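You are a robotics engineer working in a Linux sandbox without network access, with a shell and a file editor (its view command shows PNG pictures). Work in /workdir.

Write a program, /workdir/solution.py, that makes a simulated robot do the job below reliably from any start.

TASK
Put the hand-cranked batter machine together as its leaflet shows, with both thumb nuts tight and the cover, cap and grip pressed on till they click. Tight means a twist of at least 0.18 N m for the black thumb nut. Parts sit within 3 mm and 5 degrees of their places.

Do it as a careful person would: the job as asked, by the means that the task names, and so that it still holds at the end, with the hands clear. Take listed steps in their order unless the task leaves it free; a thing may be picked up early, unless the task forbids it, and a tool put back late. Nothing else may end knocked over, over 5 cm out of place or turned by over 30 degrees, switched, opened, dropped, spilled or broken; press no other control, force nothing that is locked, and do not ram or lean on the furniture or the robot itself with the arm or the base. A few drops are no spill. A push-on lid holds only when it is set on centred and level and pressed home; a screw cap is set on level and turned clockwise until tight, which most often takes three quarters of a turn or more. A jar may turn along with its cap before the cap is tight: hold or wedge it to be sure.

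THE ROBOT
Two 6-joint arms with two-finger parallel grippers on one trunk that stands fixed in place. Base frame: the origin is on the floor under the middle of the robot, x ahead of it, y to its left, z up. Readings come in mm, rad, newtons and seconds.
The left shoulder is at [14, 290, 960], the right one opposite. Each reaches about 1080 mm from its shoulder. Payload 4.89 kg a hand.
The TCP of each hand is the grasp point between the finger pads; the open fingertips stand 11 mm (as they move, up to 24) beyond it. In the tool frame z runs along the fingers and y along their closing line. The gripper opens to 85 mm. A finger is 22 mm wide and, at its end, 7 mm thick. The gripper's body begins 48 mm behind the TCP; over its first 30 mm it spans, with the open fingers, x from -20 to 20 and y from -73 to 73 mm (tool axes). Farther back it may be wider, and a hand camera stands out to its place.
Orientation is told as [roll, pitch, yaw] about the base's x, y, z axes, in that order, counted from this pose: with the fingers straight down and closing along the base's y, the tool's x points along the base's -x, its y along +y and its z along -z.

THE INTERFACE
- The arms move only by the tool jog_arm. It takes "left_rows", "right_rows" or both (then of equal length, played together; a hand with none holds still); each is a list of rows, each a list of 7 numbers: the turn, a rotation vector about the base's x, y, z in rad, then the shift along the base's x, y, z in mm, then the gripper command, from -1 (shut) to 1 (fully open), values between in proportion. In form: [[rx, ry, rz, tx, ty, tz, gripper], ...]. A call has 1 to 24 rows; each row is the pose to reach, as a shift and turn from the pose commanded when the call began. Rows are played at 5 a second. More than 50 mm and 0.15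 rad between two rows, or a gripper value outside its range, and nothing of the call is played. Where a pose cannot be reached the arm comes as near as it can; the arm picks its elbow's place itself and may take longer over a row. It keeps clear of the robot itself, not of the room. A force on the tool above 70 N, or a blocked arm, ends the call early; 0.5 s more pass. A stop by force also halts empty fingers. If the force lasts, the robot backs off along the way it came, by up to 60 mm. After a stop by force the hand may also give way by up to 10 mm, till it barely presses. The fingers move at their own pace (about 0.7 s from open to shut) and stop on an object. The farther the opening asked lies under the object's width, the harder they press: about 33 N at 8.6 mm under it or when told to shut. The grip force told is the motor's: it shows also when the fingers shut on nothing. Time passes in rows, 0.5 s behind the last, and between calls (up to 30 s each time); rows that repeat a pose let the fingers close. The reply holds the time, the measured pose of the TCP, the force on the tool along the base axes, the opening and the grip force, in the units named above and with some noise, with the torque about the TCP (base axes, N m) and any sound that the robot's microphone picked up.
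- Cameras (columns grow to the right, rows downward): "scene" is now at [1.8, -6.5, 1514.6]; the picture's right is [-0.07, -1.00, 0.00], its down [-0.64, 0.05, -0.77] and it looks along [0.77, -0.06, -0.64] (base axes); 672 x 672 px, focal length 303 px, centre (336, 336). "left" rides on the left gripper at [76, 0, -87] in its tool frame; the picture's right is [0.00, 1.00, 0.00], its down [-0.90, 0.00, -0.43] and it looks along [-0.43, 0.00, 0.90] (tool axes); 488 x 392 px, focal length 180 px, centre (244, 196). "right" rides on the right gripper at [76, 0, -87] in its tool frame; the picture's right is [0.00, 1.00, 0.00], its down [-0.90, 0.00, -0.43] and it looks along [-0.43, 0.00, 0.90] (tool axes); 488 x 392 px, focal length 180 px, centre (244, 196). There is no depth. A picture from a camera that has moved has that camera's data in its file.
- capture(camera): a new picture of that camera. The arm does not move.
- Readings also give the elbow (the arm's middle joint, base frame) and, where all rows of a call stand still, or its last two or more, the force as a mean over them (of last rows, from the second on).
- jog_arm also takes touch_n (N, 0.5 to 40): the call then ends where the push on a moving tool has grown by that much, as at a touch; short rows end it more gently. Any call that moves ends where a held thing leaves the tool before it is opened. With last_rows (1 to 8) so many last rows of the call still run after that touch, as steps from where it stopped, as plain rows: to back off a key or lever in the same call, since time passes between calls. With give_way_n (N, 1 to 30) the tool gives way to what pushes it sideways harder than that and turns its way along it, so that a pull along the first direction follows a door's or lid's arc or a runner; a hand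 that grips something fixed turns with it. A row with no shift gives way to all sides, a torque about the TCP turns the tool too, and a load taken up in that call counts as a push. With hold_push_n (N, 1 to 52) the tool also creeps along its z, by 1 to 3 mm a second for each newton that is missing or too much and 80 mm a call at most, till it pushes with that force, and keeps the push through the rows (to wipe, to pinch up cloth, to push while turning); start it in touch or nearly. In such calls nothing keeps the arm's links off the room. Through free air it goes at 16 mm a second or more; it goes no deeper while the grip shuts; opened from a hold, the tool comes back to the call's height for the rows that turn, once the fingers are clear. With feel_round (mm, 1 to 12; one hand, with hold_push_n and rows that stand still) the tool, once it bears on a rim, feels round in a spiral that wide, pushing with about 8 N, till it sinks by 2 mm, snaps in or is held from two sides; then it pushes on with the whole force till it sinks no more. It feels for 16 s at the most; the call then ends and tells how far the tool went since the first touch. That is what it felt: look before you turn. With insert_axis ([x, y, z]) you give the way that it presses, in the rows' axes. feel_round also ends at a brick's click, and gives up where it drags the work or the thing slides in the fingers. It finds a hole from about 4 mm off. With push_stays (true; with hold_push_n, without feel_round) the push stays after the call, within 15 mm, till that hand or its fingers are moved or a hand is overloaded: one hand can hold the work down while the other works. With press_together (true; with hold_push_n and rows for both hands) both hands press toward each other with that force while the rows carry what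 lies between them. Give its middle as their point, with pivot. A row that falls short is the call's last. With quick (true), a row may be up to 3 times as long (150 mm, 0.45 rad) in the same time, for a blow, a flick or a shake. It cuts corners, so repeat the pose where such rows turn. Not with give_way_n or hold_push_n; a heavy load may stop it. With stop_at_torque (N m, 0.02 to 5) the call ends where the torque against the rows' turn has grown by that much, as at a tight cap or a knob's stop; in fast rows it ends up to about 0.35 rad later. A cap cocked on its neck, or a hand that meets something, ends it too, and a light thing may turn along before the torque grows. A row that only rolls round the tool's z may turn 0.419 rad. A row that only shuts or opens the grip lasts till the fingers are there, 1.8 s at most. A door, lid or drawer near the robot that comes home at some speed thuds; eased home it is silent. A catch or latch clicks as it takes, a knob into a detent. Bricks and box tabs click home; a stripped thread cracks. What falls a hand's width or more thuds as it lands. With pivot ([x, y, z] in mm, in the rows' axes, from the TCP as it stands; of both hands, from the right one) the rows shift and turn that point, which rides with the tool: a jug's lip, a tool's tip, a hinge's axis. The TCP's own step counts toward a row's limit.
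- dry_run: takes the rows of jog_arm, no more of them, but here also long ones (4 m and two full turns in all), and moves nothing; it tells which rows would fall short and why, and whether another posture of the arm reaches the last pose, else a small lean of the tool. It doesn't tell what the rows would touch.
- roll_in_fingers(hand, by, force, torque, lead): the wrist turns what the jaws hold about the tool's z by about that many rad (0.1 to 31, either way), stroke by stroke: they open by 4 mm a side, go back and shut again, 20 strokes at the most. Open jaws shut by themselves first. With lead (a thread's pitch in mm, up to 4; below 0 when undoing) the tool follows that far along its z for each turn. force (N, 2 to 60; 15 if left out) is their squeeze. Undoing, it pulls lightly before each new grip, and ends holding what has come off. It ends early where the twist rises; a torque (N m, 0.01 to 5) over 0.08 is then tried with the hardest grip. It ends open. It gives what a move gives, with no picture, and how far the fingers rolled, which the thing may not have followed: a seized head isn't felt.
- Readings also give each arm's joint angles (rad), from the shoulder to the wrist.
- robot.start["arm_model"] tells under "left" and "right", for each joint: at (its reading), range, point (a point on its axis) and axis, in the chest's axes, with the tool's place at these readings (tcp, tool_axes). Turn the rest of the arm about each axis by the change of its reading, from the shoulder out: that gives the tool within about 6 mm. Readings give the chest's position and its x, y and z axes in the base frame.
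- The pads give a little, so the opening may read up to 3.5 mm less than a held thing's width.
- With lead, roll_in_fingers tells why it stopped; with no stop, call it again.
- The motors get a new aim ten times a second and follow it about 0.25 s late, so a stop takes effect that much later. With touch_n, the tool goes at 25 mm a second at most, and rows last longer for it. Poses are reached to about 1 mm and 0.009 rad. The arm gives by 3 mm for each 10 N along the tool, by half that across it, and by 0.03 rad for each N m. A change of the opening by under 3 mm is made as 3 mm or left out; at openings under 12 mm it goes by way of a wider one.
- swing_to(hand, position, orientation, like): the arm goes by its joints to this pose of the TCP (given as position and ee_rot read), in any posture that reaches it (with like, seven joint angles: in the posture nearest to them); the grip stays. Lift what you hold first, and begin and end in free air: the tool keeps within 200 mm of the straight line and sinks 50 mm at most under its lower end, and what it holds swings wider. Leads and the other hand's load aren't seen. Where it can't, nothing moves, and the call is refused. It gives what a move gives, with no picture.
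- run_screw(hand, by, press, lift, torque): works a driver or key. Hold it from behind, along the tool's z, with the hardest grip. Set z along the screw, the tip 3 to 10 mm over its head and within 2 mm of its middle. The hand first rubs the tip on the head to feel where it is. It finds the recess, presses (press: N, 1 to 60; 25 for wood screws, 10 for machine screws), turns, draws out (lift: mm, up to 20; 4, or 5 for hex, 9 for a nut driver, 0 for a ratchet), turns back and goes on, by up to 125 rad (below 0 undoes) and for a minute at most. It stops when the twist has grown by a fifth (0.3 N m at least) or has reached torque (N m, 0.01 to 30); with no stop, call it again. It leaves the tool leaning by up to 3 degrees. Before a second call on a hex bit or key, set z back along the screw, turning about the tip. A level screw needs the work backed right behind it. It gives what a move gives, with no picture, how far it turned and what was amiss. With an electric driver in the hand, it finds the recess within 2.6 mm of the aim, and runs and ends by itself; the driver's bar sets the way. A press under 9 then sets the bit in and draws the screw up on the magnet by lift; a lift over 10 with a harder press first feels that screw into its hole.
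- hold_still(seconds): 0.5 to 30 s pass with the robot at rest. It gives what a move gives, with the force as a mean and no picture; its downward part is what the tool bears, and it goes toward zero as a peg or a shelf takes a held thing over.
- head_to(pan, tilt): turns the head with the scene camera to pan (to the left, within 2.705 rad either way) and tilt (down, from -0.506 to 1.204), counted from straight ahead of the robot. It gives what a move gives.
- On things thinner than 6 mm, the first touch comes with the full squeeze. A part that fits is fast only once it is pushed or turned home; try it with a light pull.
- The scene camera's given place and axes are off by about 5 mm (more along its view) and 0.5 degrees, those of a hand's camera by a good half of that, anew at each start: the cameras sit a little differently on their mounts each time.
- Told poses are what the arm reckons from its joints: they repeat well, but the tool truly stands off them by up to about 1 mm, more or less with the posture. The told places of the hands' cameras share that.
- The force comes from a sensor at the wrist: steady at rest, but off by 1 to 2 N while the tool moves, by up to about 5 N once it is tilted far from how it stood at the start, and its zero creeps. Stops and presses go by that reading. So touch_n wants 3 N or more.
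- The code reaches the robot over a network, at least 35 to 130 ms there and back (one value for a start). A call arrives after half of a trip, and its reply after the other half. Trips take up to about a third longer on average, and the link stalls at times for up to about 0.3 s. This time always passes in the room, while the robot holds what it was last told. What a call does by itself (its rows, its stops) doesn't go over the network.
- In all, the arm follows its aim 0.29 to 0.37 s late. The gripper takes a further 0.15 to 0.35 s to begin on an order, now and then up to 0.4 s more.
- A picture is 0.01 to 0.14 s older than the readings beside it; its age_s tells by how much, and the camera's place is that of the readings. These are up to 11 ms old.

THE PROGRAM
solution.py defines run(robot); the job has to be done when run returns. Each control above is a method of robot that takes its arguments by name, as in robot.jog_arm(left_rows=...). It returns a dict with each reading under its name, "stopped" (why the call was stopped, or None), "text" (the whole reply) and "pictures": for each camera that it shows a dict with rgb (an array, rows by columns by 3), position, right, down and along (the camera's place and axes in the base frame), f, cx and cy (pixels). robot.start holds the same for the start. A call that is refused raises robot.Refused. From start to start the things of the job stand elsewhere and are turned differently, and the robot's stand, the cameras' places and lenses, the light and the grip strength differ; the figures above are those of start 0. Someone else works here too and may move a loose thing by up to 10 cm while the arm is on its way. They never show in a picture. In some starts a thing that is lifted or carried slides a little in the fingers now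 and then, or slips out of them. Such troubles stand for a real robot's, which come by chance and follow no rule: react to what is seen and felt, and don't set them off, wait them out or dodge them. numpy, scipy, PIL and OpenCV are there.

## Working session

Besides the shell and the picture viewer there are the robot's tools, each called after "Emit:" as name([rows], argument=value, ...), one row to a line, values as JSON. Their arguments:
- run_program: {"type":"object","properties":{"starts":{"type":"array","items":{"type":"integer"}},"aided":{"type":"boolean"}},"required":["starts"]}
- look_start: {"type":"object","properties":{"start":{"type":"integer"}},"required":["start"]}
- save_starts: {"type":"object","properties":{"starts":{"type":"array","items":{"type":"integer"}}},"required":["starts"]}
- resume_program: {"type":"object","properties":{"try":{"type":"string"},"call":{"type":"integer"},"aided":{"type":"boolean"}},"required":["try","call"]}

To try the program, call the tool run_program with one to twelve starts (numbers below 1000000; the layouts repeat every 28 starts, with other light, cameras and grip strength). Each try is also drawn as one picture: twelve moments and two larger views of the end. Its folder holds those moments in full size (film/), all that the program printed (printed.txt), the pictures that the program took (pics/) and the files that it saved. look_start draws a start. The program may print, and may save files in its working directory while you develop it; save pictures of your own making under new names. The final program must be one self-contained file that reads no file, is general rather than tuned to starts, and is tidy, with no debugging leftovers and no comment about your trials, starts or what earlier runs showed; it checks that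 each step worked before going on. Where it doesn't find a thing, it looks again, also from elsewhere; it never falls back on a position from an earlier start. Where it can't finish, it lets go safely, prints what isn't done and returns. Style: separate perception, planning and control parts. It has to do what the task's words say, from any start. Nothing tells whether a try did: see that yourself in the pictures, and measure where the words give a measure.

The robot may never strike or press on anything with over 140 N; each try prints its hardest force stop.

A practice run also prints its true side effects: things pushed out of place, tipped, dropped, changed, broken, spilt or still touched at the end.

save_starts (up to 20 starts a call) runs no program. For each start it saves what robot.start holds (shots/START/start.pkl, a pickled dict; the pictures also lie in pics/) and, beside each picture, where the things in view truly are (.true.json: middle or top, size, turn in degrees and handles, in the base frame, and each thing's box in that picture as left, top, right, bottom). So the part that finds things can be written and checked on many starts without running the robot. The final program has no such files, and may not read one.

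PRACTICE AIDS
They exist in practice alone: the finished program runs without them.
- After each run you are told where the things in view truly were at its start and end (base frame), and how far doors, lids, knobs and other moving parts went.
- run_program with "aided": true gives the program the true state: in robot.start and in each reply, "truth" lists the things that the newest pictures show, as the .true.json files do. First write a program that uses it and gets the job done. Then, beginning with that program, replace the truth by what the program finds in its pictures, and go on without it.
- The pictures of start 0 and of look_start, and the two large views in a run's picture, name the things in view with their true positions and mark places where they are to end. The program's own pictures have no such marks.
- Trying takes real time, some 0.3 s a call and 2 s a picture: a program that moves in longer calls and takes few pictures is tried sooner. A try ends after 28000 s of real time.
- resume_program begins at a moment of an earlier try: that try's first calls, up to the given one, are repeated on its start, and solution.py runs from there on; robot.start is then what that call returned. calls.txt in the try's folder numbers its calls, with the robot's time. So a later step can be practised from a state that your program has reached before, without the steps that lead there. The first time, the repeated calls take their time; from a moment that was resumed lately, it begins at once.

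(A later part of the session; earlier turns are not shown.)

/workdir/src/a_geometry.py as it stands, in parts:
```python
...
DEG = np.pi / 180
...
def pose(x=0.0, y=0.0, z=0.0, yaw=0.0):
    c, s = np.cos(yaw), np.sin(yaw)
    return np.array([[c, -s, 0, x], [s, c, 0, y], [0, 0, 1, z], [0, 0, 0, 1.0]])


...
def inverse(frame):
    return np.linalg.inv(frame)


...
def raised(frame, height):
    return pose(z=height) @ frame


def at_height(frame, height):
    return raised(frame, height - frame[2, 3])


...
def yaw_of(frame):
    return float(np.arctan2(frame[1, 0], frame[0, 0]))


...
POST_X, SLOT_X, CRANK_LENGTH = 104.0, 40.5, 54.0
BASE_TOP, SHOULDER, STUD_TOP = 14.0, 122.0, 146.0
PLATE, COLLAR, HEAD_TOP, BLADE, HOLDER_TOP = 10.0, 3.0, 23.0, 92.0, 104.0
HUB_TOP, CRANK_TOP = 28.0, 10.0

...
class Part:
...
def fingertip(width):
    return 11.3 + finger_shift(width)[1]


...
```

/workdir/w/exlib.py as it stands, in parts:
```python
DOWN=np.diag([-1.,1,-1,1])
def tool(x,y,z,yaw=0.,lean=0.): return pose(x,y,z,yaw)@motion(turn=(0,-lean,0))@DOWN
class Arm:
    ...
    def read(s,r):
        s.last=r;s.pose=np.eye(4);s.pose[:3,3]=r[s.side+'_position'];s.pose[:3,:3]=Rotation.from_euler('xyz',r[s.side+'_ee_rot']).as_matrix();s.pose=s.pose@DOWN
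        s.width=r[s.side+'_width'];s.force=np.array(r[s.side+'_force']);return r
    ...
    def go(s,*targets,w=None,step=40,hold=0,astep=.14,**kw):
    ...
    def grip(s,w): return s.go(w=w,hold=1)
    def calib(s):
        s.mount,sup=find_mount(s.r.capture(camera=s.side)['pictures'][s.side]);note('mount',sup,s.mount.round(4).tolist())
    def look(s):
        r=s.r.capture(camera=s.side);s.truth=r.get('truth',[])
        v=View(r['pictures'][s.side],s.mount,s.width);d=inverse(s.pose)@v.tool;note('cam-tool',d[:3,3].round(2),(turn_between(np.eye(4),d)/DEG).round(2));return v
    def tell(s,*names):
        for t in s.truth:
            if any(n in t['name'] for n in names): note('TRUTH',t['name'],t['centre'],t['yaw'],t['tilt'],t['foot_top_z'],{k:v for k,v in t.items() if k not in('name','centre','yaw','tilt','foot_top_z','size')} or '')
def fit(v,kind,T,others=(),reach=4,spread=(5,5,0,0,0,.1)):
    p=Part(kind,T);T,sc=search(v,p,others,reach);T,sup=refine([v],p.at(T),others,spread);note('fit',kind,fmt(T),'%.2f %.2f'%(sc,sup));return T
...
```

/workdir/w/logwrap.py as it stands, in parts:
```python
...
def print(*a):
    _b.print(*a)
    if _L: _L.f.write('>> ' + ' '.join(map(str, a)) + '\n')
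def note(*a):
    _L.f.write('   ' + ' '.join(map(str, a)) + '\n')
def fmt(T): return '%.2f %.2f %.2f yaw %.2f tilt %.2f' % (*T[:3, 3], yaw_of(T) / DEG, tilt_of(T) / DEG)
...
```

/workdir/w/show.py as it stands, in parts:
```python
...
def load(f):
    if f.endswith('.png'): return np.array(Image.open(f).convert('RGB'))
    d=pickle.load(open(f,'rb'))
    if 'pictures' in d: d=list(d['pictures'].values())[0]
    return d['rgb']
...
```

```bash
cd /workdir && cat w/exlib.py w/e1.py w/logwrap.py w/ex.sh w/dev.py w/lib0.py w/vt.py
```

```text
DOWN=np.diag([-1.,1,-1,1])
def tool(x,y,z,yaw=0.,lean=0.): return pose(x,y,z,yaw)@motion(turn=(0,-lean,0))@DOWN
class Arm:
    def __init__(s,robot,side):
        s.r=robot;s.side=side;s.read(robot.start);s.asked=s.width if s.last[side+'_finger_force']<5 else 0;s.mount=None
    def read(s,r):
        s.last=r;s.pose=np.eye(4);s.pose[:3,3]=r[s.side+'_position'];s.pose[:3,:3]=Rotation.from_euler('xyz',r[s.side+'_ee_rot']).as_matrix();s.pose=s.pose@DOWN
        s.width=r[s.side+'_width'];s.force=np.array(r[s.side+'_force']);return r
    def play(s,poses,base,**kw):
        rows=[[*map(float,turn_between(base,p)),*map(float,p[:3,3]-base[:3,3]),float(s.asked/42.5-1)] for p in poses]
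        return s.read(s.r.jog_arm(**{s.side+'_rows':rows},**kw))
    def go(s,*targets,w=None,step=40,hold=0,astep=.14,**kw):
        if w is not None:s.asked=w
        path=[];a=s.pose
        for b in targets:
            rv=turn_between(a,b);n=int(max(1,np.ceil(distance(a,b)/step),np.ceil(np.linalg.norm(rv)/astep)))
            for k in range(1,n+1):
                p=motion(turn=rv*k/n)@a;p[:3,3]=a[:3,3]+(b-a)[:3,3]*k/n;path.append(p)
            a=b
        path+=[a]*hold;base=s.pose
        for i in range(0,len(path),24):
            r=s.play(path[i:i+24],base,**kw);base=path[i:i+24][-1]
            if r['stopped']:break
        return r
    def settle(s,t,n=3):
        for k in range(n):
            e=t[:3,3]-s.pose[:3,3];a=turn_between(s.pose,t);note('err',e.round(2),(a/DEG).round(2))
            if np.linalg.norm(e)<.25 and np.linalg.norm(a)<.003:break
            s.go(t,hold=1)
    def grip(s,w): return s.go(w=w,hold=1)
    def calib(s):
        s.mount,sup=find_mount(s.r.capture(camera=s.side)['pictures'][s.side]);note('mount',sup,s.mount.round(4).tolist())
    def look(s):
        r=s.r.capture(camera=s.side);s.truth=r.get('truth',[])
        v=View(r['pictures'][s.side],s.mount,s.width);d=inverse(s.pose)@v.tool;note('cam-tool',d[:3,3].round(2),(turn_between(np.eye(4),d)/DEG).round(2));return v
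    def tell(s,*names):
        for t in s.truth:
            if any(n in t['name'] for n in names): note('TRUTH',t['name'],t['centre'],t['yaw'],t['tilt'],t['foot_top_z'],{k:v for k,v in t.items() if k not in('name','centre','yaw','tilt','foot_top_z','size')} or '')
def fit(v,kind,T,others=(),reach=4,spread=(5,5,0,0,0,.1)):
    p=Part(kind,T);T,sc=search(v,p,others,reach);T,sup=refine([v],p.at(T),others,spread);note('fit',kind,fmt(T),'%.2f %.2f'%(sc,sup));return T
def tr(things,name,k=0):
    t=[t for t in things if name in t['name']][k];return pose(*t['centre'][:2],t['foot_top_z'][0],t['yaw']*DEG)
def run(robot):
    L=Arm(robot,'left');R=Arm(robot,'right');T=robot.start['truth']
    bowl=tr(T,'bowl');stand=tr(T,'stand');bridge=tr(T,'bridge')
    L.go(tool(*stand[:2,3],930),hold=1);L.calib();v=L.look();stand=fit(v,'stand',stand)
    yaw=yaw_of(stand);bowl=pose(*bowl[:3,3],yaw)
    G=tool(0,-79,92+24-22)
    L.go(at_height(bowl@G,930),raised(bowl@G,40),w=40,hold=1);v=L.look();bowl=fit(v,'bowl',bowl,spread=(5,5,0,0,0,0))
    L.go(bowl@G,hold=1);L.settle(bowl@G);L.grip(0);L.go(hold=2);v=L.look();L.tell('bowl');fit(v,'bowl',bowl,spread=(5,5,5,.1,.1,0))
    L.go(raised(bowl@G,170),step=25,hold=3);v=L.look();L.tell('bowl');B=fit(v,'bowl',raised(bowl,170),spread=(5,5,5,.1,.1,0));B=fit(v,'bowl',B,spread=(5,5,5,.1,.1,0))
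    G=inverse(B)@v.tool;goal=raised(stand,14)
    L.go(raised(goal@G,156),step=30,hold=1);v=L.look();L.tell('bowl');B=fit(v,'bowl',raised(goal,156),spread=(5,5,5,.1,.1,0))
    G=inverse(B)@v.tool
    L.go(raised(goal@G,15),step=25,hold=1);L.settle(raised(goal@G,15));v=L.look();L.tell('bowl');B=fit(v,'bowl',raised(goal,15),spread=(5,5,5,.1,.1,0));fit(v,'stand',stand,[Part('bowl',B)])
    L.go(raised(goal@G,-6),step=2,touch_n=4);v=L.look();L.tell('bowl');fit(v,'bowl',goal,spread=(5,5,5,.1,.1,0))
    L.grip(30);L.go(at_height(L.pose,930),hold=1);v=L.look();L.tell('bowl','stand');B=fit(v,'bowl',goal,spread=(5,5,5,.1,.1,0));stand=fit(v,'stand',stand,[Part('bowl',B)])
    G=tool(0,0,15-5)
    L.go(at_height(bridge@G,910),raised(bridge@G,40),w=85,hold=1);v=L.look();bridge=fit(v,'bridge',bridge);L.tell('bridge')
    L.go(bridge@G,hold=1);L.settle(bridge@G);L.grip(0);L.go(hold=2);v=L.look();fit(v,'bridge',bridge,spread=(5,5,5,.1,.1,.1))
    L.go(raised(bridge@G,150),step=25,hold=3);v=L.look();L.tell('bridge');C=fit(v,'bridge',v.tool@inverse(G),spread=(5,5,5,.1,.1,.1));note(fmt(inverse(C)@v.tool@DOWN))
    goal=raised(stand,SHOULDER)
    L.go(raised(goal@G,40),step=30,hold=1);L.settle(raised(goal@G,32));v=L.look();L.tell('bridge');C=fit(v,'bridge',v.tool@inverse(G),[Part('bowl',B),Part('stand',stand)],spread=(5,5,5,.1,.1,.1));G=inverse(C)@v.tool;note(fmt(G@DOWN))
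    fit(v,'stand',stand,[Part('bowl',B),Part('bridge',C)])
    L.settle(raised(goal@G,28))
    L.go(raised(goal@G,-4),step=2,touch_n=6);L.go(hold=3);v=L.look();L.tell('bridge','stand');C=fit(v,'bridge',v.tool@inverse(G),[Part('bowl',B),Part('stand',stand)],spread=(5,5,5,.1,.1,.1))
    L.grip(85);L.go(raised(L.pose,40),hold=1);v=L.look();L.tell('bridge','stand');fit(v,'bridge',C,[Part('bowl',B),Part('stand',stand)],spread=(5,5,5,.1,.1,.1))

# ---- development wrapper
import pickle as _pk, builtins as _b, traceback as _tb, time as _time
class _Log:
    def __init__(s, robot):
        s._r = robot; s.start = robot.start; s.Refused = robot.Refused; s.log = [('start', {}, robot.start)]; s.last = robot.start
        s.f = open('calls_log.txt', 'w')
    def __getattr__(s, name):
        def call(**kw):
            try: r = getattr(s._r, name)(**kw)
            except s.Refused as e:
                print('REFUSED', name, e); raise
            s.log.append((name, kw, r))
            if 'left_position' in r:
                s.last = r
                h = kw.get('hand') or ('left' if 'left_rows' in kw else 'right')
                rows = kw.get(h + '_rows', [[0] * 7])
                ex = {k: v for k, v in r.items() if v and not k.startswith(('left_', 'right_', 'left joints', 'right joints', 'chest', 'head', 'text', 'truth', 'time_s', 'pictures'))}
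                line = '#%d %.1fs %s %s n%d %s %s | p %s r %s F %s T %s w %.1f gf %.0f %s' % (len(s.log) - 1, r['time_s'], name[:4], h[0], len(rows), [round(x, 2) for x in rows[-1]], {k: v for k, v in kw.items() if 'rows' not in k and k != 'hand'} or '', r[h + '_position'], r[h + '_ee_rot'], r[h + '_force'], r[h + '_wrist_torque'], r[h + '_width'], r[h + '_finger_force'], ex or '')
            else: line = '#%d %s %s' % (len(s.log) - 1, name, str(kw)[:60])
            s.f.write(line + '\n'); s.f.flush()
            return r
        return call
_run = run
_L = None
_FITS = []
def print(*a):
    _b.print(*a)
    if _L: _L.f.write('>> ' + ' '.join(map(str, a)) + '\n')
def note(*a):
    _L.f.write('   ' + ' '.join(map(str, a)) + '\n')
def fmt(T): return '%.2f %.2f %.2f yaw %.2f tilt %.2f' % (*T[:3, 3], yaw_of(T) / DEG, tilt_of(T) / DEG)
def run(robot):
    global _L
    _L = _Log(robot); t = _time.time()
    try: _run(_L)
    except Exception: print(_tb.format_exc())
    finally:
        print('real time %.0f cpu %.0f' % (_time.time() - t, _time.process_time()))
        for n, k, r in _L.log:
            for p in r.get('pictures', {}).values(): p['rgb'] = cv2.imencode('.png', np.asarray(p['rgb']))[1]
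        _pk.dump((_L.log, _FITS), open('log.pkl', 'wb')); _L.f.close()
#!/bin/bash
cd /workdir; cat src/a_geometry.py src/b_vision.py w/exlib.py $1 w/logwrap.py > solution.py
import sys,glob,pickle,time,json,os
sys.path.insert(0,'/workdir/w')
from PIL import Image,ImageDraw
from vt import ld,tile
for _f in sorted(glob.glob('/workdir/src/[a-e]*.py')): exec(compile(open(_f).read(),_f,'exec'))
np.set_printoptions(precision=2,suppress=True,linewidth=170)
def overlay(view,part,others=(),size=480,label='',pad=8):
    e=Edges(view,part,others,most=3000);px=e.pixels(part.pose)
    if not len(px): px=np.array([[0,0],[487,391]])
    c=(px.min(0)+px.max(0))/2;h=(px.max(0)-px.min(0)).max()/2+pad;s=size/2/h
    M=np.array([[s,0,size/2-c[0]*s],[0,s,size/2-c[1]*s]])
    im=Image.fromarray(cv2.warpAffine((np.clip(view.rgb*.65,0,1)**.8*255).astype('u1'),M,(size,size),flags=cv2.INTER_CUBIC));d=ImageDraw.Draw(im)
    for p,k in zip(px,e.contrast.any(1)):
        x,y=M@[*p,1];d.point((round(x),round(y)),fill=(0,255,255) if k else (255,0,255))
    d.text((2,2),label,fill=(255,255,0));return im
def fmt(T): return '%.2f %.2f %.2f yaw %.2f tilt %.2f'%(*T[:3,3],yaw_of(T)/DEG,tilt_of(T)/DEG)
import numpy as np, pickle, time
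from scipy.spatial.transform import Rotation as Rot
R0=np.diag([-1.,1,-1])
def rpy(r=0,p=0,y=0): return Rot.from_euler('xyz',[r,p,y]).as_matrix()@R0
class Arm:
    def __init__(s,robot,side):
        s.r=robot;s.side=side;s.last=robot.start
        s.sync(); s.g=robot.start[side+'_width']/42.5-1
    def sync(s):
        s.p=np.array(s.last[s.side+'_position'],float); s.R=rpy(*s.last[s.side+'_ee_rot'])
    def move(s,p=None,R=None,w=None,step=40,astep=.14,hold=0,show=False,**kw):
        p=s.p if p is None else np.array(p,float); R=s.R if R is None else R
        if w is not None: s.g=float(np.clip(w/42.5-1,-1,1))
        rv=Rot.from_matrix(R@s.R.T).as_rotvec(); d=p-s.p
        n=int(max(1,np.ceil(np.linalg.norm(d)/step),np.ceil(np.linalg.norm(rv)/astep)))
        fr=[(i+1)/n for i in range(n)]+[1]*hold; f0=0
        while fr:
            ch,fr=fr[:24],fr[24:]
            rows=[[*map(float,rv*(f-f0)),*map(float,d*(f-f0)),s.g] for f in ch]; f0=ch[-1]
            s.last=s.r.jog_arm(**{s.side+'_rows':rows},**kw)
            if show: print(s.last['text'])
            if s.last['stopped']:
                print('STOP',s.last['stopped']); s.sync(); return s.last
        s.p=p;s.R=R
        e=np.array(s.last[s.side+'_position'])-p
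        if np.linalg.norm(e)>4: print('off',e); s.sync()
        return s.last
    def snap(s,name):
        r=s.r.capture(camera=s.side)
        pickle.dump(r,open(name+'.pkl','wb')); return r
def stretch(side,p,R):
    sg=1 if side=='left' else -1
    z=R[:,2]; W=np.array(p)-242*z-np.array([60,420*sg,960.])
    d=np.hypot(W[0],W[1]); a=np.arctan2(W[1],W[0])+sg*np.arcsin(134/d)
    l=np.array([-np.sin(a),np.cos(a),0]); ax=np.cross(z,l); ax/=np.linalg.norm(ax)
    return np.linalg.norm(W+sg*134*l-100*ax)
CAM=np.array([76,0,-87.])
import pickle,numpy as np,cv2,json
from PIL import Image,ImageDraw
from scipy.spatial.transform import Rotation as Rot
def ld(f):
    d=pickle.load(open(f,'rb'))
    return list(d['pictures'].values())[0] if 'pictures' in d else d
def proj(c,P):
    d=np.asarray(P)-c['position'];z=d@c['along'];return np.stack([d@c['right']/z*c['f']+c['cx'],d@c['down']/z*c['f']+c['cy']],-1)
def zoom(rgb,box,s,gamma=1,step=10):
    x0,y0,x1,y1=box
    a=(255*(rgb/255.)**gamma).astype('u1')
    im=Image.fromarray(a).crop(box).resize(((x1-x0)*s,(y1-y0)*s),Image.BICUBIC); d=ImageDraw.Draw(im)
    for x in range(-(-x0//step)*step,x1,step):
        d.text(((x-x0+.5)*s-8,0),str(x),fill=(255,255,0))
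        for y in range(-(-y0//step)*step,y1,step):
            X,Y=(x-x0+.5)*s,(y-y0+.5)*s; d.rectangle([X-1,Y-1,X,Y],fill=(255,0,0))
    for y in range(-(-y0//step)*step,y1,step): d.text((0,(y-y0+.5)*s-5),str(y),fill=(255,255,0))
    return im
def fixcam(c,q):
    from sil import RN
    Rc=np.c_[c['right'],c['down'],c['along']];Rt=Rc@RN.T
    R=Rt@Rot.from_rotvec(np.radians(q[3:6])).as_matrix()@RN
    return dict(c,position=c['position']+Rt@q[:3],right=R[:,0],down=R[:,1],along=R[:,2],cx=c['cx']-.5,cy=c['cy']-.5)
def rect(c,o,ex,ey,hx,hy,s,step=5,gamma=.8,label=''):
    X,Y=np.meshgrid((np.arange(2*hx*s)+.5)/s-hx,hy-(np.arange(2*hy*s)+.5)/s)
    u=proj(c,np.array(o)+X[...,None]*np.array(ex)+Y[...,None]*np.array(ey)).astype('f')
    im=Image.fromarray((255*(cv2.remap(c['rgb'],u[...,0],u[...,1],cv2.INTER_CUBIC)/255.)**gamma).astype('u1'));d=ImageDraw.Draw(im)
    for x in range(-(hx//step)*step,hx+1,step):
        d.text(((x+hx)*s-6,0),str(x),fill=(255,255,0))
        for y in range(-(hy//step)*step,hy+1,step):
            a,b=(x+hx)*s,(hy-y)*s;d.rectangle([a-1,b-1,a,b],fill=(0,255,255))
    for y in range(-(hy//step)*step,hy+1,step): d.text((0,(hy-y)*s-5),str(y),fill=(255,255,0))
    d.text((25,14),label,fill=(255,0,0));return im
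def top(c,x,y,z,yaw,hx,hy,s,**k):
    a=np.radians(yaw);return rect(c,[x,y,z],[np.cos(a),np.sin(a),0],[-np.sin(a),np.cos(a),0],hx,hy,s,**k)
def side(c,x,y,z,hx,hy,s,**k):
    d=np.array([x,y])-c['position'][:2];d/=np.linalg.norm(d);return rect(c,[x,y,z],[d[1],-d[0],0],[0,0,1],hx,hy,s,**k)
def tile(ims,cols,out='w/a.png'):
    rows=[ims[i:i+cols] for i in range(0,len(ims),cols)]
    M=Image.new('RGB',(max(sum(i.width for i in r) for r in rows),sum(max(i.height for i in r) for r in rows)));y=0
    for r in rows:
        x=0
        for i in r: M.paste(i,(x,y));x+=i.width
        y+=max(i.height for i in r)
    M.save(out)
```

```bash
cd /workdir && cat runs/006_start0/calls_log.txt | cut -c1-260 | tail -50; ls runs/006_start0 runs/006_start0/pics; ls shots/0 shots/0/pics
```

```text
#30 37.7s jog_ l n2 [-0.0, -0.0, -0.0, -0.01, -0.73, -0.5, 1.0]  | p [933.0, 213.1, 761.5] r [-0.002, -0.005, -1.606] F [-0.3, 0.6, 0.8] T [-0.08, -0.04, 0.0] w 85.0 gf 0 
   err [0.19 0.27 0.5 ] [ 0.28 -0.12 -0.02]
#31 38.8s jog_ l n2 [0.0, -0.0, -0.0, 0.19, 0.27, 0.5, 1.0]  | p [933.9, 213.0, 762.4] r [0.0, 0.003, -1.606] F [-0.3, 0.4, 0.3] T [-0.06, -0.05, 0.0] w 85.0 gf 0 
   err [-0.71  0.37 -0.4 ] [-0.17  0.01 -0.02]
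#32 39.9s jog_ l n2 [-0.0, 0.0, -0.0, -0.71, 0.37, -0.4, 1.0]  | p [933.1, 214.0, 761.5] r [0.0, 0.003, -1.606] F [0.1, 0.1, 0.6] T [-0.02, 0.01, 0.0] w 85.0 gf 0 
#33 41.9s jog_ l n1 [0.0, 0.0, 0.0, 0.0, 0.0, 0.0, -1.0]  | p [933.1, 213.9, 761.8] r [0.0, -0.002, -1.611] F [0.0, 0.5, 0.0] T [-0.03, -0.01, -0.01] w 74.1 gf 33 
#34 43.0s jog_ l n2 [0.0, 0.0, 0.0, 0.0, 0.0, 0.0, -1.0]  | p [933.1, 214.0, 761.8] r [0.0, -0.002, -1.611] F [-0.8, 0.3, 0.9] T [0.11, 0.06, 0.06] w 74.1 gf 33 
#35 capture {'camera': 'left'}
   cam-tool [-0.14  0.21 -0.28] [-0.01 -0.09 -0.06]
   fit bridge 933.23 213.22 751.25 yaw -92.04 tilt 0.10 0.68 0.79
#36 45.9s jog_ l n10 [0.0, -0.0, 0.0, 0.09, -0.63, 150.2, -1.0]  | p [933.4, 213.0, 912.0] r [0.002, -0.002, -1.602] F [0.2, 0.5, -2.7] T [-0.06, 0.02, 0.0] w 74.1 gf 32 
#37 capture {'camera': 'left'}
   cam-tool [-0.09  0.14 -0.29] [-0.02 -0.1  -0.02]
   TRUTH gear bridge [933.0, 212.0, 913.0] -92.0 0 [902.0, 924.0] 
   fit bridge 933.34 212.32 901.51 yaw -91.63 tilt 0.61 0.62 0.76
   -0.55 0.18 10.78 yaw -0.14 tilt 0.13
#38 48.9s jog_ l n11 [0.0, 0.0, 0.14, -143.08, -240.06, 0.0, -1.0]  | p [790.2, -27.1, 912.2] r [0.004, -0.004, -1.466] F [-0.1, 0.2, -2.3] T [-0.02, 0.01, 0.01] w 74.1 gf 33 
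   err [ 0.12  0.04 -8.2 ] [0.2  0.25 0.28]
#39 50.0s jog_ l n2 [0.0, 0.0, 0.0, 0.12, 0.04, -8.2, -1.0]  | p [790.1, -26.9, 903.8] r [-0.003, 0.005, -1.458] F [-0.1, 0.2, -2.1] T [-0.02, -0.01, 0.01] w 74.1 gf 33 
   err [ 0.22 -0.16  0.2 ] [-0.27 -0.2  -0.18]
#40 51.1s jog_ l n2 [-0.0, -0.0, -0.0, 0.22, -0.16, 0.2, -1.0]  | p [790.2, -26.8, 903.9] r [-0.003, 0.005, -1.458] F [-0.1, 0.1, -2.2] T [-0.01, 0.0, 0.01] w 74.1 gf 32 
   err [ 0.12 -0.26  0.1 ] [-0.27 -0.2  -0.18]
#41 52.3s jog_ l n2 [-0.0, -0.0, -0.0, 0.12, -0.26, 0.1, -1.0]  | p [790.2, -27.8, 904.1] r [0.003, -0.005, -1.467] F [0.0, -0.1, -2.3] T [0.02, 0.01, 0.0] w 74.1 gf 32 
#42 capture {'camera': 'left'}
   cam-tool [-0.22  0.26 -0.27] [-0.03 -0.14 -0.02]
   TRUTH gear bridge [790.0, -28.0, 905.0] -84.0 0 [894.0, 916.0] 
   fit bridge 790.52 -28.69 893.50 yaw -83.84 tilt 0.75 0.65 0.79
   -0.64 0.10 10.87 yaw -0.20 tilt 0.16
   fit stand 789.79 -27.95 740.00 yaw -84.22 tilt 0.00 0.63 0.89
   err [ 0.15  1.39 -3.23] [0.18 0.34 0.14]
#43 53.6s jog_ l n2 [0.0, 0.01, 0.0, 0.15, 1.39, -3.23, -1.0]  | p [790.3, -26.2, 900.8] r [-0.006, -0.003, -1.466] F [0.2, -0.3, -2.2] T [0.06, 0.04, 0.0] w 74.1 gf 32 
   err [ 0.05 -0.21  0.07] [ 0.12 -0.19  0.08]
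#44 54.7s jog_ l n2 [0.0, -0.0, 0.0, 0.05, -0.21, 0.07, -1.0]  | p [790.3, -26.3, 900.9] r [0.002, 0.001, -1.461] F [0.2, -0.3, -1.9] T [0.04, 0.02, -0.01] w 74.1 gf 33 
   err [ 0.05 -0.11 -0.03] [-0.16  0.24 -0.21]
#45 55.9s jog_ l n2 [-0.0, 0.0, -0.0, 0.05, -0.11, -0.03, -1.0]  | p [790.3, -26.1, 900.8] r [0.0, 0.001, -1.461] F [0.1, -0.1, -2.0] T [0.01, 0.0, 0.0] w 74.1 gf 33 
#46 59.9s jog_ l n16 [-0.0, 0.0, -0.0, 0.05, -0.31, -31.93, -1.0] {'touch_n': 6} | p [790.7, -26.3, 873.8] r [0.0, -0.004, -1.47] F [0.5, 0.4, -1.6] T [-0.1, 0.08, 0.0] w 74.1 gf 33 {'stopped': "stopped in row 16 (left hand): the force on the tool changed by a
#47 61.2s jog_ l n3 [0.0, 0.0, 0.0, 0.0, 0.0, 0.0, -1.0]  | p [790.8, -26.2, 873.8] r [0.0, -0.003, -1.468] F [0.4, 0.5, -2.0] T [-0.08, 0.1, 0.02] w 74.1 gf 33 
#48 capture {'camera': 'left'}
   cam-tool [-0.06  0.28 -0.08] [ 0.02 -0.11  0.04]
   TRUTH batter machine stand [790.0, -27.0, 813.0] -84.0 0 [740.0, 886.0] 
   TRUTH gear bridge [791.0, -27.0, 875.0] -84.0 0 [864.0, 885.0] 
   fit bridge 791.09 -27.04 862.95 yaw -83.96 tilt 0.00 0.70 0.81
#49 62.7s jog_ l n1 [0.0, 0.0, 0.0, 0.0, 0.0, 0.0, 1.0]  | p [790.8, -26.5, 874.0] r [-0.005, -0.003, -1.468] F [0.2, 0.3, 0.0] T [-0.06, 0.04, -0.01] w 85.0 gf 0 
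#50 63.8s jog_ l n2 [0.0, 0.0, 0.0, 0.0, 0.0, 40.0, 1.0]  | p [791.1, -26.6, 914.0] r [-0.005, -0.003, -1.468] F [0.3, 0.0, 0.4] T [0.0, 0.06, 0.0] w 85.0 gf 0 
#51 capture {'camera': 'left'}
   cam-tool [-0.16  0.07  0.04] [ 0.05 -0.09  0.04]
   TRUTH batter machine stand [790.0, -27.0, 813.0] -84.0 0 [740.0, 886.0] 
   TRUTH gear bridge [791.0, -27.0, 874.0] -84.0 0 [864.0, 885.0] 
   fit bridge 790.93 -27.60 862.95 yaw -83.94 tilt 0.00 0.78 0.91
>> real time 70 cpu 2
runs/006_start0:
calls.txt
calls_log.txt
film
film.png
log.pkl
pics
printed.txt
solution.py

runs/006_start0/pics:
000_left.json
000_left.png
000_right.json
000_right.png
000_scene.json
000_scene.png
002_left.json
002_left.png
003_left.json
003_left.png
006_left.json
006_left.png
014_left.json
014_left.png
016_left.json
016_left.png
019_left.json
019_left.png
025_left.json
025_left.png
027_left.json
027_left.png
031_left.json
031_left.png
033_left.json
033_left.png
042_left.json
042_left.png
044_left.json
044_left.png
050_left.json
050_left.png
058_left.json
058_left.png
061_left.json
061_left.png
shots/0:
pics
start.pkl

shots/0/pics:
000_left.json
000_left.png
000_left.true.json
000_right.json
000_right.png
000_right.true.json
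000_scene.json
000_scene.png
000_scene.true.json
```

View /workdir/start0/pics/000_scene.png

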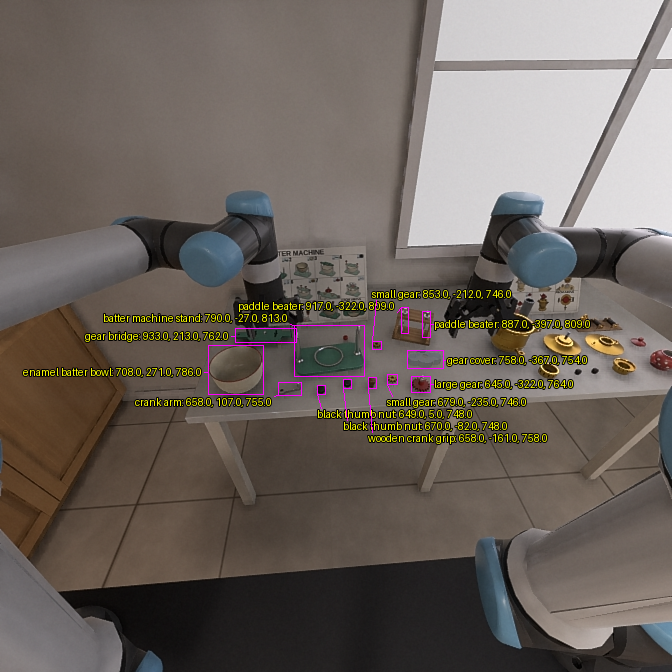

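```bash
cd /workdir && cat shots/0/pics/000_scene.true.json | python3 -c "
import json,sys
d=json.load(sys.stdin)
for t in (d if isinstance(d,list) else d.get('things',d)): print(t)
" | cut -c1-300; ls runs/004_start0 | head -50; cat w/t5.py
```

```text
{'name': 'batter machine stand', 'centre': [790.0, -27.0, 813.0], 'size': [244.0, 132.0, 146.0], 'yaw': -84.0, 'tilt': 0, 'foot_top_z': [740.0, 886.0], 'box': [294, 325, 364, 376]}
{'name': 'enamel batter bowl', 'centre': [708.0, 271.0, 786.0], 'size': [162.0, 162.0, 92.0], 'yaw': -113.0, 'tilt': 0, 'foot_top_z': [740.0, 832.0], 'box': [208, 345, 263, 394]}
{'name': 'gear bridge', 'centre': [933.0, 213.0, 762.0], 'size': [240.0, 74.0, 21.0], 'yaw': -92.0, 'tilt': 0, 'foot_top_z': [752.0, 773.0], 'box': [235, 328, 296, 342]}
{'name': 'paddle beater', 'centre': [917.0, -322.0, 809.0], 'size': [22.0, 40.0, 115.0], 'yaw': -112.0, 'tilt': 0, 'foot_top_z': [752.0, 867.0], 'box': [401, 307, 408, 333]}
{'name': 'small gear', 'centre': [679.0, -235.0, 746.0], 'size': [31.0, 32.0, 12.0], 'yaw': -64.0, 'tilt': 0, 'foot_top_z': [740.0, 752.0], 'box': [387, 374, 397, 384]}
{'name': 'paddle beater', 'centre': [887.0, -397.0, 809.0], 'size': [22.0, 40.0, 115.0], 'yaw': -112.0, 'tilt': 0, 'foot_top_z': [752.0, 867.0], 'box': [422, 311, 430, 337]}
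{'name': 'small gear', 'centre': [853.0, -212.0, 746.0], 'size': [31.0, 32.0, 12.0], 'yaw': -83.0, 'tilt': 0, 'foot_top_z': [740.0, 752.0], 'box': [372, 341, 381, 349]}
{'name': 'large gear', 'centre': [645.0, -322.0, 764.0], 'size': [59.0, 58.0, 49.0], 'yaw': -113.0, 'tilt': 0, 'foot_top_z': [740.0, 789.0], 'box': [411, 376, 430, 392]}
{'name': 'crank arm', 'centre': [658.0, 107.0, 755.0], 'size': [75.0, 24.0, 30.0], 'yaw': -77.0, 'tilt': 0, 'foot_top_z': [740.0, 770.0], 'box': [278, 382, 301, 395]}
{'name': 'black thumb nut', 'centre': [649.0, 5.0, 748.0], 'size': [28.0, 28.0, 17.0], 'yaw': -107.0, 'tilt': 0, 'foot_top_z': [740.0, 757.0], 'box': [317, 385, 325, 394]}
{'name': 'black thumb nut', 'centre': [670.0, -82.0, 748.0], 'size': [28.0, 28.0, 17.0], 'yaw': -91.0, 'tilt': 0, 'foot_top_z': [740.0, 757.0], 'box': [343, 379, 351, 388]}
{'name': 'gear cover', 'centre': [758.0, -367.0, 754.0], 'size': [124.0, 69.0, 28.0], 'yaw': -90.0, 'tilt': 0, 'foot_top_z': [740.0, 767.0], 'box': [407, 350, 443, 368]}
{'name': 'wooden crank grip', 'centre': [658.0, -161.0, 758.0], 'size': [26.0, 26.0, 36.0], 'yaw': -108.0, 'tilt': 0, 'foot_top_z': [740.0, 776.0], 'box': [368, 377, 376, 388]}
beat0.pkl
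beat1.pkl
beat2.pkl
beat3.pkl
beat4.pkl
beat5.pkl
beat6.pkl
beatside0.pkl
beatside1.pkl
bowl0.pkl
bowl1.pkl
bridge0.pkl
bridge1.pkl
bridge2.pkl
bridge3.pkl
bridge4.pkl
calls.txt
cover0.pkl
cover1.pkl
cover2.pkl
cover3.pkl
cover4.pkl
crank0.pkl
crank1.pkl
crank2.pkl
film
film.png
grip0.pkl
grip1.pkl
grip2.pkl
lf00.pkl
lf01.pkl
lf02.pkl
lf03.pkl
lf10.pkl
lf11.pkl
lf12.pkl
lf13.pkl
lf20.pkl
lf21.pkl
lf22.pkl
lf23.pkl
lg0.pkl
lg1.pkl
lg2.pkl
nut0.pkl
nut1.pkl
pics
post0.pkl
post1.pkl
exec(open('w/dev.py').read())
G=lambda n:ld(f'runs/004_start0/{n}.pkl')
t=time.time();ML,s=find_mount(G('lf00'));MR,s2=find_mount(G('lf03'));print(ML[:3,3]-NOMINAL_MOUNT[:3,3],s,MR[:3,3]-NOMINAL_MOUNT[:3,3],s2,time.time()-t)
cases=[('large gear',(645,-322,740,-113),'lg0 lg1 lg2 grip2',MR),('small gear',(679,-235,740,-64),'sg0 sg1 lg0 grip0 nut1',MR),('grip',(658,-161,740,0),'grip0 grip2 sg1 nut0',MR),('nut',(670,-82,740,0),'nut0 nut1 grip0 stand1',MR),
('cover',(758,-367,740,-90),'cover0 cover3 beat2 beat4 beat5',MR),('crank',(652.3,131.8,740,-77),'crank0 crank1 crank2 bowl0 bowl1',ML),('bridge',(933,213,752,-92),'bridge4 bridge0 bridge1 bridge2 bridge3',ML),
('stand',(796,-32,740,-87),'stand1 stand0 post0 post1',MR),('bowl',(708,271,740,0),'bowl1 bowl0',ML),('holder',(902,-360,740,-112),'beat2 beat0 beat4 beat5',MR),('beater',(917,-322,844,-112),'beat1 beat0 beat2 beat3 beat5',MR),('cap',(909,-112,740,0),'post0 post1 stand0 beat0',MR)]
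ims=[]
for kind,(x,y,z,yaw),names,M in cases:
    for i,n in enumerate(names.split()):
        t=time.time();v=View(G(n),M,85);p=Part(kind,pose(x,y,z,yaw*DEG));oth=[Part('holder',pose(902,-359.5,740,-112*DEG))] if kind=='beater' else []
        T,sc=search(v,p,oth,15 if kind=='cap' else 3)
        T,sup=refine([v],p.at(T),oth,[5,5,0,0,0,0 if kind in('nut','grip','cap','bowl') else .1])
        T2,sup2=refine([v],p.at(T),oth,[5,5,5,0,0,0 if kind in('nut','grip','cap','bowl') else .1])
        print(kind,n,fmt(T)[:-10],'sc %.2f sup %.2f |'%(sc,sup),fmt(T2)[:-10],'%.2f t %.1f'%(sup2,time.time()-t))
        if i==0: ims.append(overlay(v,p.at(T2),oth,label=n))
tile(ims,4)
```

View /workdir/w/lf0.png

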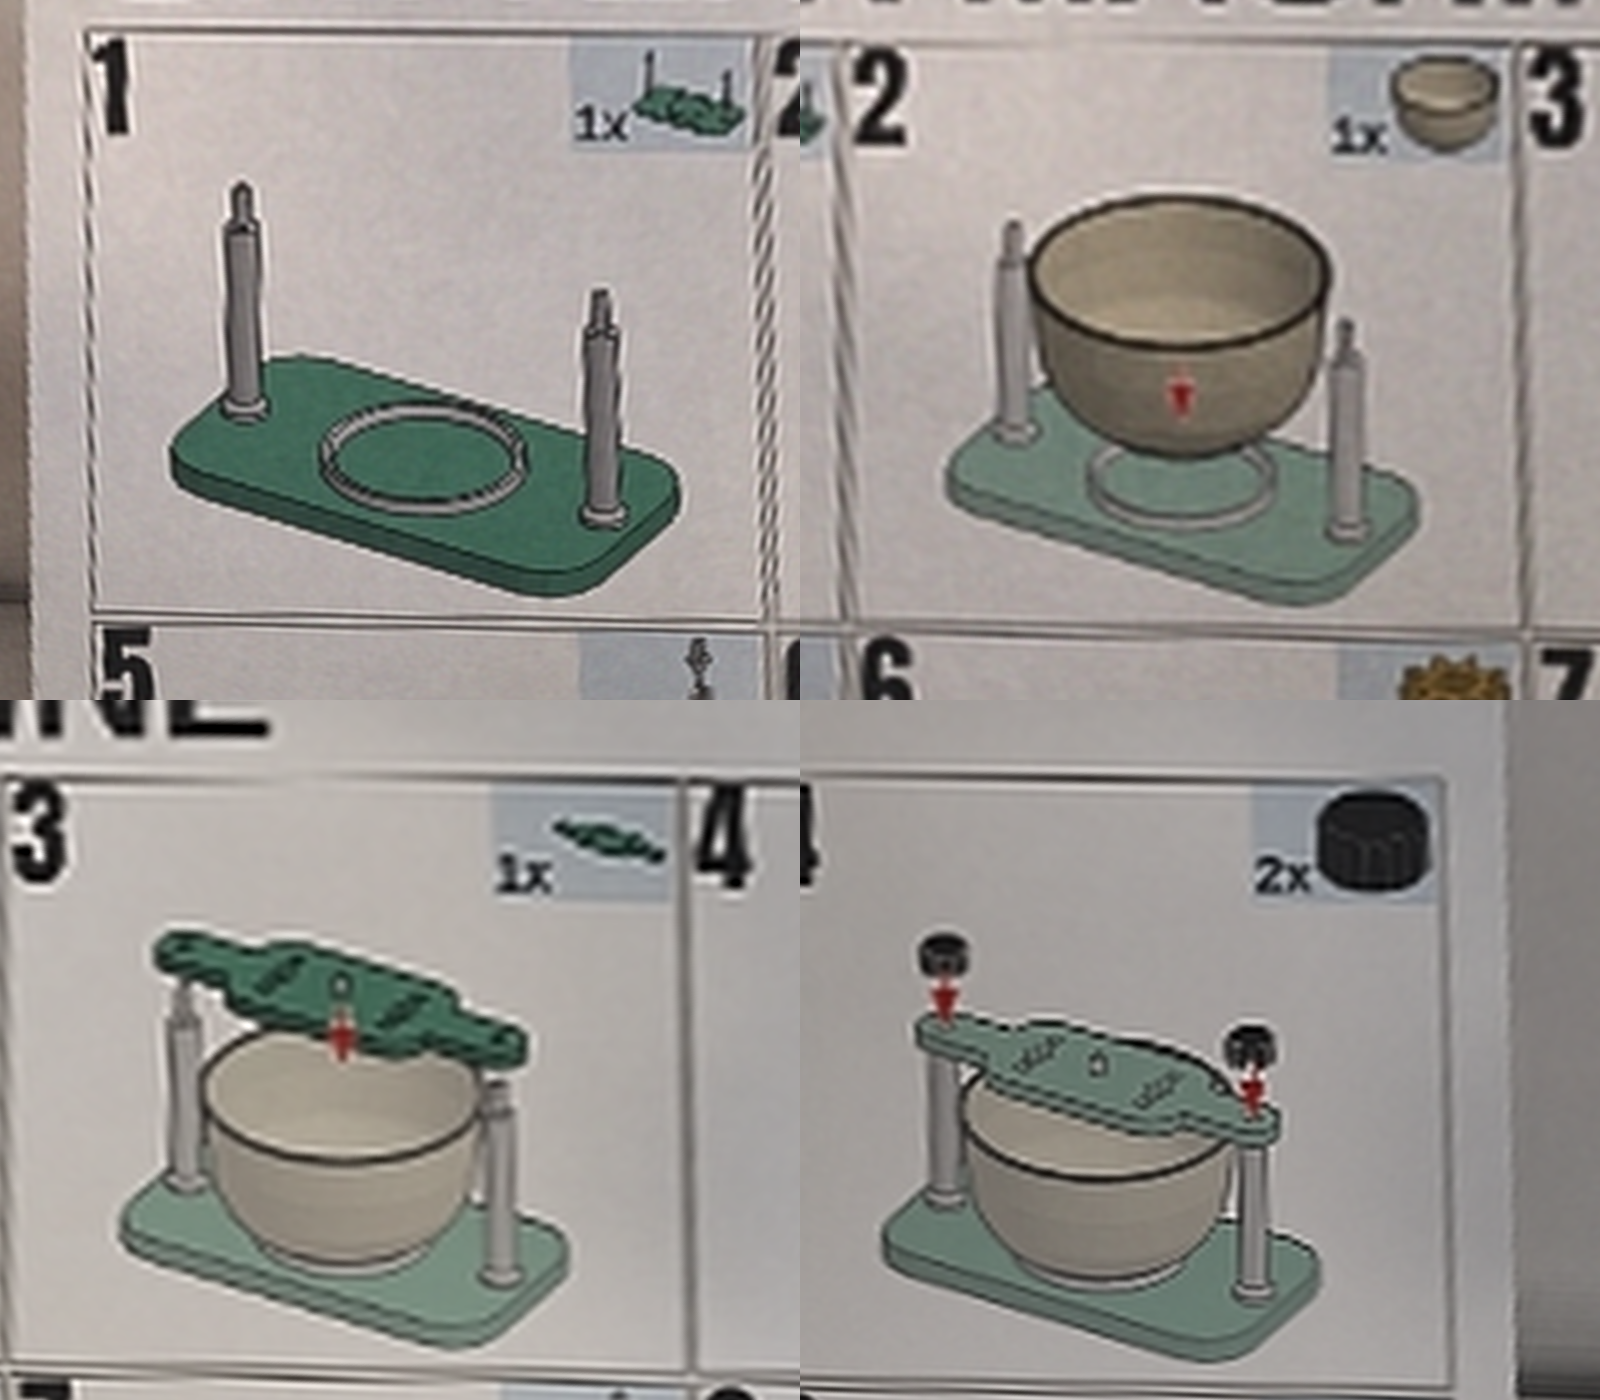

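View /workdir/runs/006_start0/pics/061_left.png

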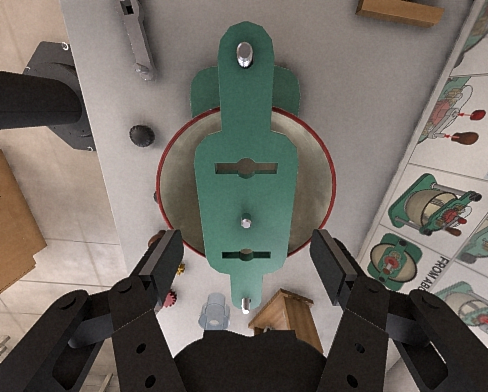

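```bash
cd /workdir && python3 - <<'E'
s=open('src/a_geometry.py').read()
s=s.replace("BASE_TOP, SHOULDER, STUD_TOP = 14.0, 122.0, 146.0","BASE_TOP, SHOULDER, STUD_TOP = 16.0, 124.0, 146.0")
s=s.replace("HOLDER_TOP = 10.0, 3.0","HOLDER_TOP = 9.0, 3.0").replace("HUB_TOP, CRANK_TOP = 28.0, 10.0","HUB_TOP, CRANK_TOP = 28.0, 9.0")
open('src/a_geometry.py','w').write(s)
E
cat > w/e2.py <<'E'
def run(robot):
    L=Arm(robot,'left');R=Arm(robot,'right')
    bridge=pose(790.9,-27.4,864,-83.94*DEG);stand=pose(790.3,-27.2,740,-83.9*DEG)
    L.calib();v=L.look();oth=[Part('bowl',raised(stand,16)),Part('stand',stand)];bridge=fit(v,'bridge',bridge,oth,spread=(5,5,5,0,0,.1));yaw=yaw_of(bridge)
    stand=fit(v,'stand',stand,[oth[0],Part('bridge',bridge)])
    nut=pose(649,5,740,yaw);G=tool(0,0,3+fingertip(27))
    L.go(at_height(nut@G,930),raised(nut@G,45),w=50,hold=1);v=L.look();nut=fit(v,'nut',nut,spread=(5,5,0,0,0,0))
    L.go(nut@G,step=25,hold=1);v=L.look();fit(v,'nut',nut,spread=(5,5,0,0,0,0));L.grip(0);v=L.look();fit(v,'nut',nut,spread=(5,5,0,0,0,0))
    L.go(at_height(nut@G,940),hold=1);v=L.look();L.tell('nut');N=fit(v,'nut',v.tool@inverse(G),spread=(5,5,0,0,0,0));G=inverse(N)@v.tool;note(fmt(G@DOWN))
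    goal=stand@pose(-POST_X,0,STUD_TOP)
    L.go(at_height(goal@G,940),raised(goal@G,5),hold=1);v=L.look();L.tell('nut')
    r=L.go(raised(goal@G,-15),step=1.5,touch_n=5);print(r['text']);L.go(hold=2);v=L.look();L.tell('nut')
    for k in range(6):
        r=L.read(robot.roll_in_fingers(hand='left',by=3.0,lead=1.25,torque=0.3));print(r['text']);v=L.look();L.tell('nut','stand')
        if r['stopped']:break
E
w/ex.sh w/e2.py
```

```text
(no output)
```

Emit:
resume_program(try="runs/006_start0", call=50, aided=true)

```text
start 0: the program ran to its end; ended at 210 s after 27 calls; force stops 0; side effects: none; picture: runs/007_start0/film.png
truly, at the start (base frame, mm): batter machine stand middle [790.0, -27.0, 813.0], turned -84.0 degrees; enamel batter bowl middle [708.0, 271.0, 786.0], turned -113.0 degrees; gear bridge middle [933.0, 213.0, 762.0], turned -92.0 degrees; paddle beater middle [917.0, -322.0, 809.0], turned -112.0 degrees; small gear middle [679.0, -235.0, 746.0], turned -64.0 degrees; paddle beater middle [887.0, -397.0, 809.0], turned -112.0 degrees; small gear middle [853.0, -212.0, 746.0], turned -83.0 degrees; large gear middle [645.0, -322.0, 764.0], turned -113.0 degrees; crank arm middle [658.0, 107.0, 755.0], turned -77.0 degrees; black thumb nut middle [649.0, 5.0, 748.0], turned -107.0 degrees; black thumb nut middle [670.0, -82.0, 748.0], turned -91.0 degrees; gear cover middle [758.0, -367.0, 754.0], turned -90.0 degrees; wooden crank grip middle [658.0, -161.0, 758.0], turned -108.0 degrees
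truly, at the end (base frame, mm): batter machine stand middle [790.0, -27.0, 813.0], turned -84.0 degrees; enamel batter bowl middle [791.0, -27.0, 802.0], turned -117.0 degrees; gear bridge middle [791.0, -27.0, 874.0], turned -84.0 degrees; paddle beater middle [917.0, -322.0, 809.0], turned -112.0 degrees; small gear middle [679.0, -235.0, 746.0], turned -64.0 degrees; paddle beater middle [887.0, -397.0, 809.0], turned -112.0 degrees; small gear middle [853.0, -212.0, 746.0], turned -83.0 degrees; large gear middle [645.0, -322.0, 764.0], turned -113.0 degrees; crank arm middle [658.0, 107.0, 755.0], turned -77.0 degrees; black thumb nut middle [779.0, 77.0, 887.0], turned -51.0 degrees; black thumb nut middle [670.0, -82.0, 748.0], turned -91.0 degrees; gear cover middle [758.0, -367.0, 754.0], turned -90.0 degrees; red hub cap middle [904.0, -98.0, 747.0], turned -92.0 degrees; wooden crank grip middle [658.0, -161.0, 758.0], turned -108.0 degrees; drying rest middle [933.0, 213.0, 746.0], turned -92.0 degrees; batter machine leaflet middle [1106.0, 9.0, 873.0], turned -89.0 degrees
 3
time_s: 168.0
left_position: [779.4, 76.5, 912.6]
left_ee_rot: [-0.009, 0.011, -1.953]
left_force: [-0.1, 0.0, 0.4]
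left_mean force: [-0.02, -0.19, 0.35]
left_wrist_torque: [0.0, -0.02, -0.01]
left_width: 41.3
left_finger_force: 0.1
left_joint angles: [0.279, 0.812, 0.0, 1.011, 1.813, 1.581, -1.674]
left_elbow: [353.9, 328.0, 1253.1]
right_position: [529.4, -358.3, 1062.8]
right_ee_rot: [0.0, 0.0, 0.0]
right_force: [-0.1, 1.3, -0.9]
right_mean force: [-0.19, 1.17, -1.03]
right_wrist_torque: [-0.17, -0.03, 0.0]
right_width: 85.0
right_finger_force: 0.1
right_joint angles: [-0.157, -0.07, 0.0, 1.843, 1.773, 1.571, -0.157]
right_elbow: [32.0, -408.1, 1384.1]
chest position: [-0.2, -0.1, 960.1]
chest axes: [[1.0, 0.0, 0.0], [0.0, 1.0, 0.0], [0.0, 0.0, 1.0]]
head pan, tilt: [-0.075, 0.691]
fingers rolled: 3.002
strokes: 3
time_s: 185.3
left_position: [779.4, 76.6, 912.1]
left_ee_rot: [-0.01, 0.002, -2.855]
left_force: [0.1, 0.2, 0.3]
left_mean force: [-0.13, 0.15, 0.32]
left_wrist_torque: [-0.03, 0.02, 0.0]
left_width: 41.3
left_finger_force: 0.1
left_joint angles: [0.279, 0.81, 0.0, 1.016, 1.822, 1.581, -2.576]
left_elbow: [353.9, 328.0, 1253.1]
right_position: [529.4, -358.3, 1062.8]
right_ee_rot: [0.0, 0.0, 0.0]
right_force: [-0.2, 1.4, -1.1]
right_mean force: [-0.19, 1.18, -1.0]
right_wrist_torque: [-0.18, -0.04, 0.0]
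right_width: 85.0
right_finger_force: 0.1
right_joint angles: [-0.157, -0.07, 0.0, 1.843, 1.773, 1.571, -0.157]
right_elbow: [32.0, -408.1, 1384.1]
chest position: [-0.2, -0.1, 960.1]
chest axes: [[1.0, 0.0, 0.0], [0.0, 1.0, 0.0], [0.0, 0.0, 1.0]]
head pan, tilt: [-0.075, 0.691]
fingers rolled: 3.002
strokes: 2
time_s: 210.1
left_position: [778.3, 76.3, 912.0]
left_ee_rot: [-0.006, 0.003, -2.718]
left_force: [0.7, 0.4, 0.0]
left_mean force: [0.5, 0.56, 0.12]
left_wrist_torque: [-0.08, 0.11, 0.0]
left_width: 41.3
left_finger_force: 0.1
left_joint angles: [0.279, 0.806, 0.0, 1.025, 1.829, 1.578, -2.438]
left_elbow: [352.9, 329.0, 1254.1]
right_position: [529.4, -358.3, 1062.8]
right_ee_rot: [0.0, 0.0, 0.0]
right_force: [-0.1, 1.0, -1.1]
right_mean force: [-0.22, 1.24, -1.04]
right_wrist_torque: [-0.13, -0.02, 0.02]
right_width: 85.0
right_finger_force: 0.1
right_joint angles: [-0.157, -0.07, 0.0, 1.843, 1.773, 1.571, -0.157]
right_elbow: [32.0, -408.1, 1384.1]
chest position: [-0.2, -0.1, 960.1]
chest axes: [[1.0, 0.0, 0.0], [0.0, 1.0, 0.0], [0.0, 0.0, 1.0]]
head pan, tilt: [-0.075, 0.691]
fingers rolled: 3.002
strokes: 3
real time 242 cpu 1
```

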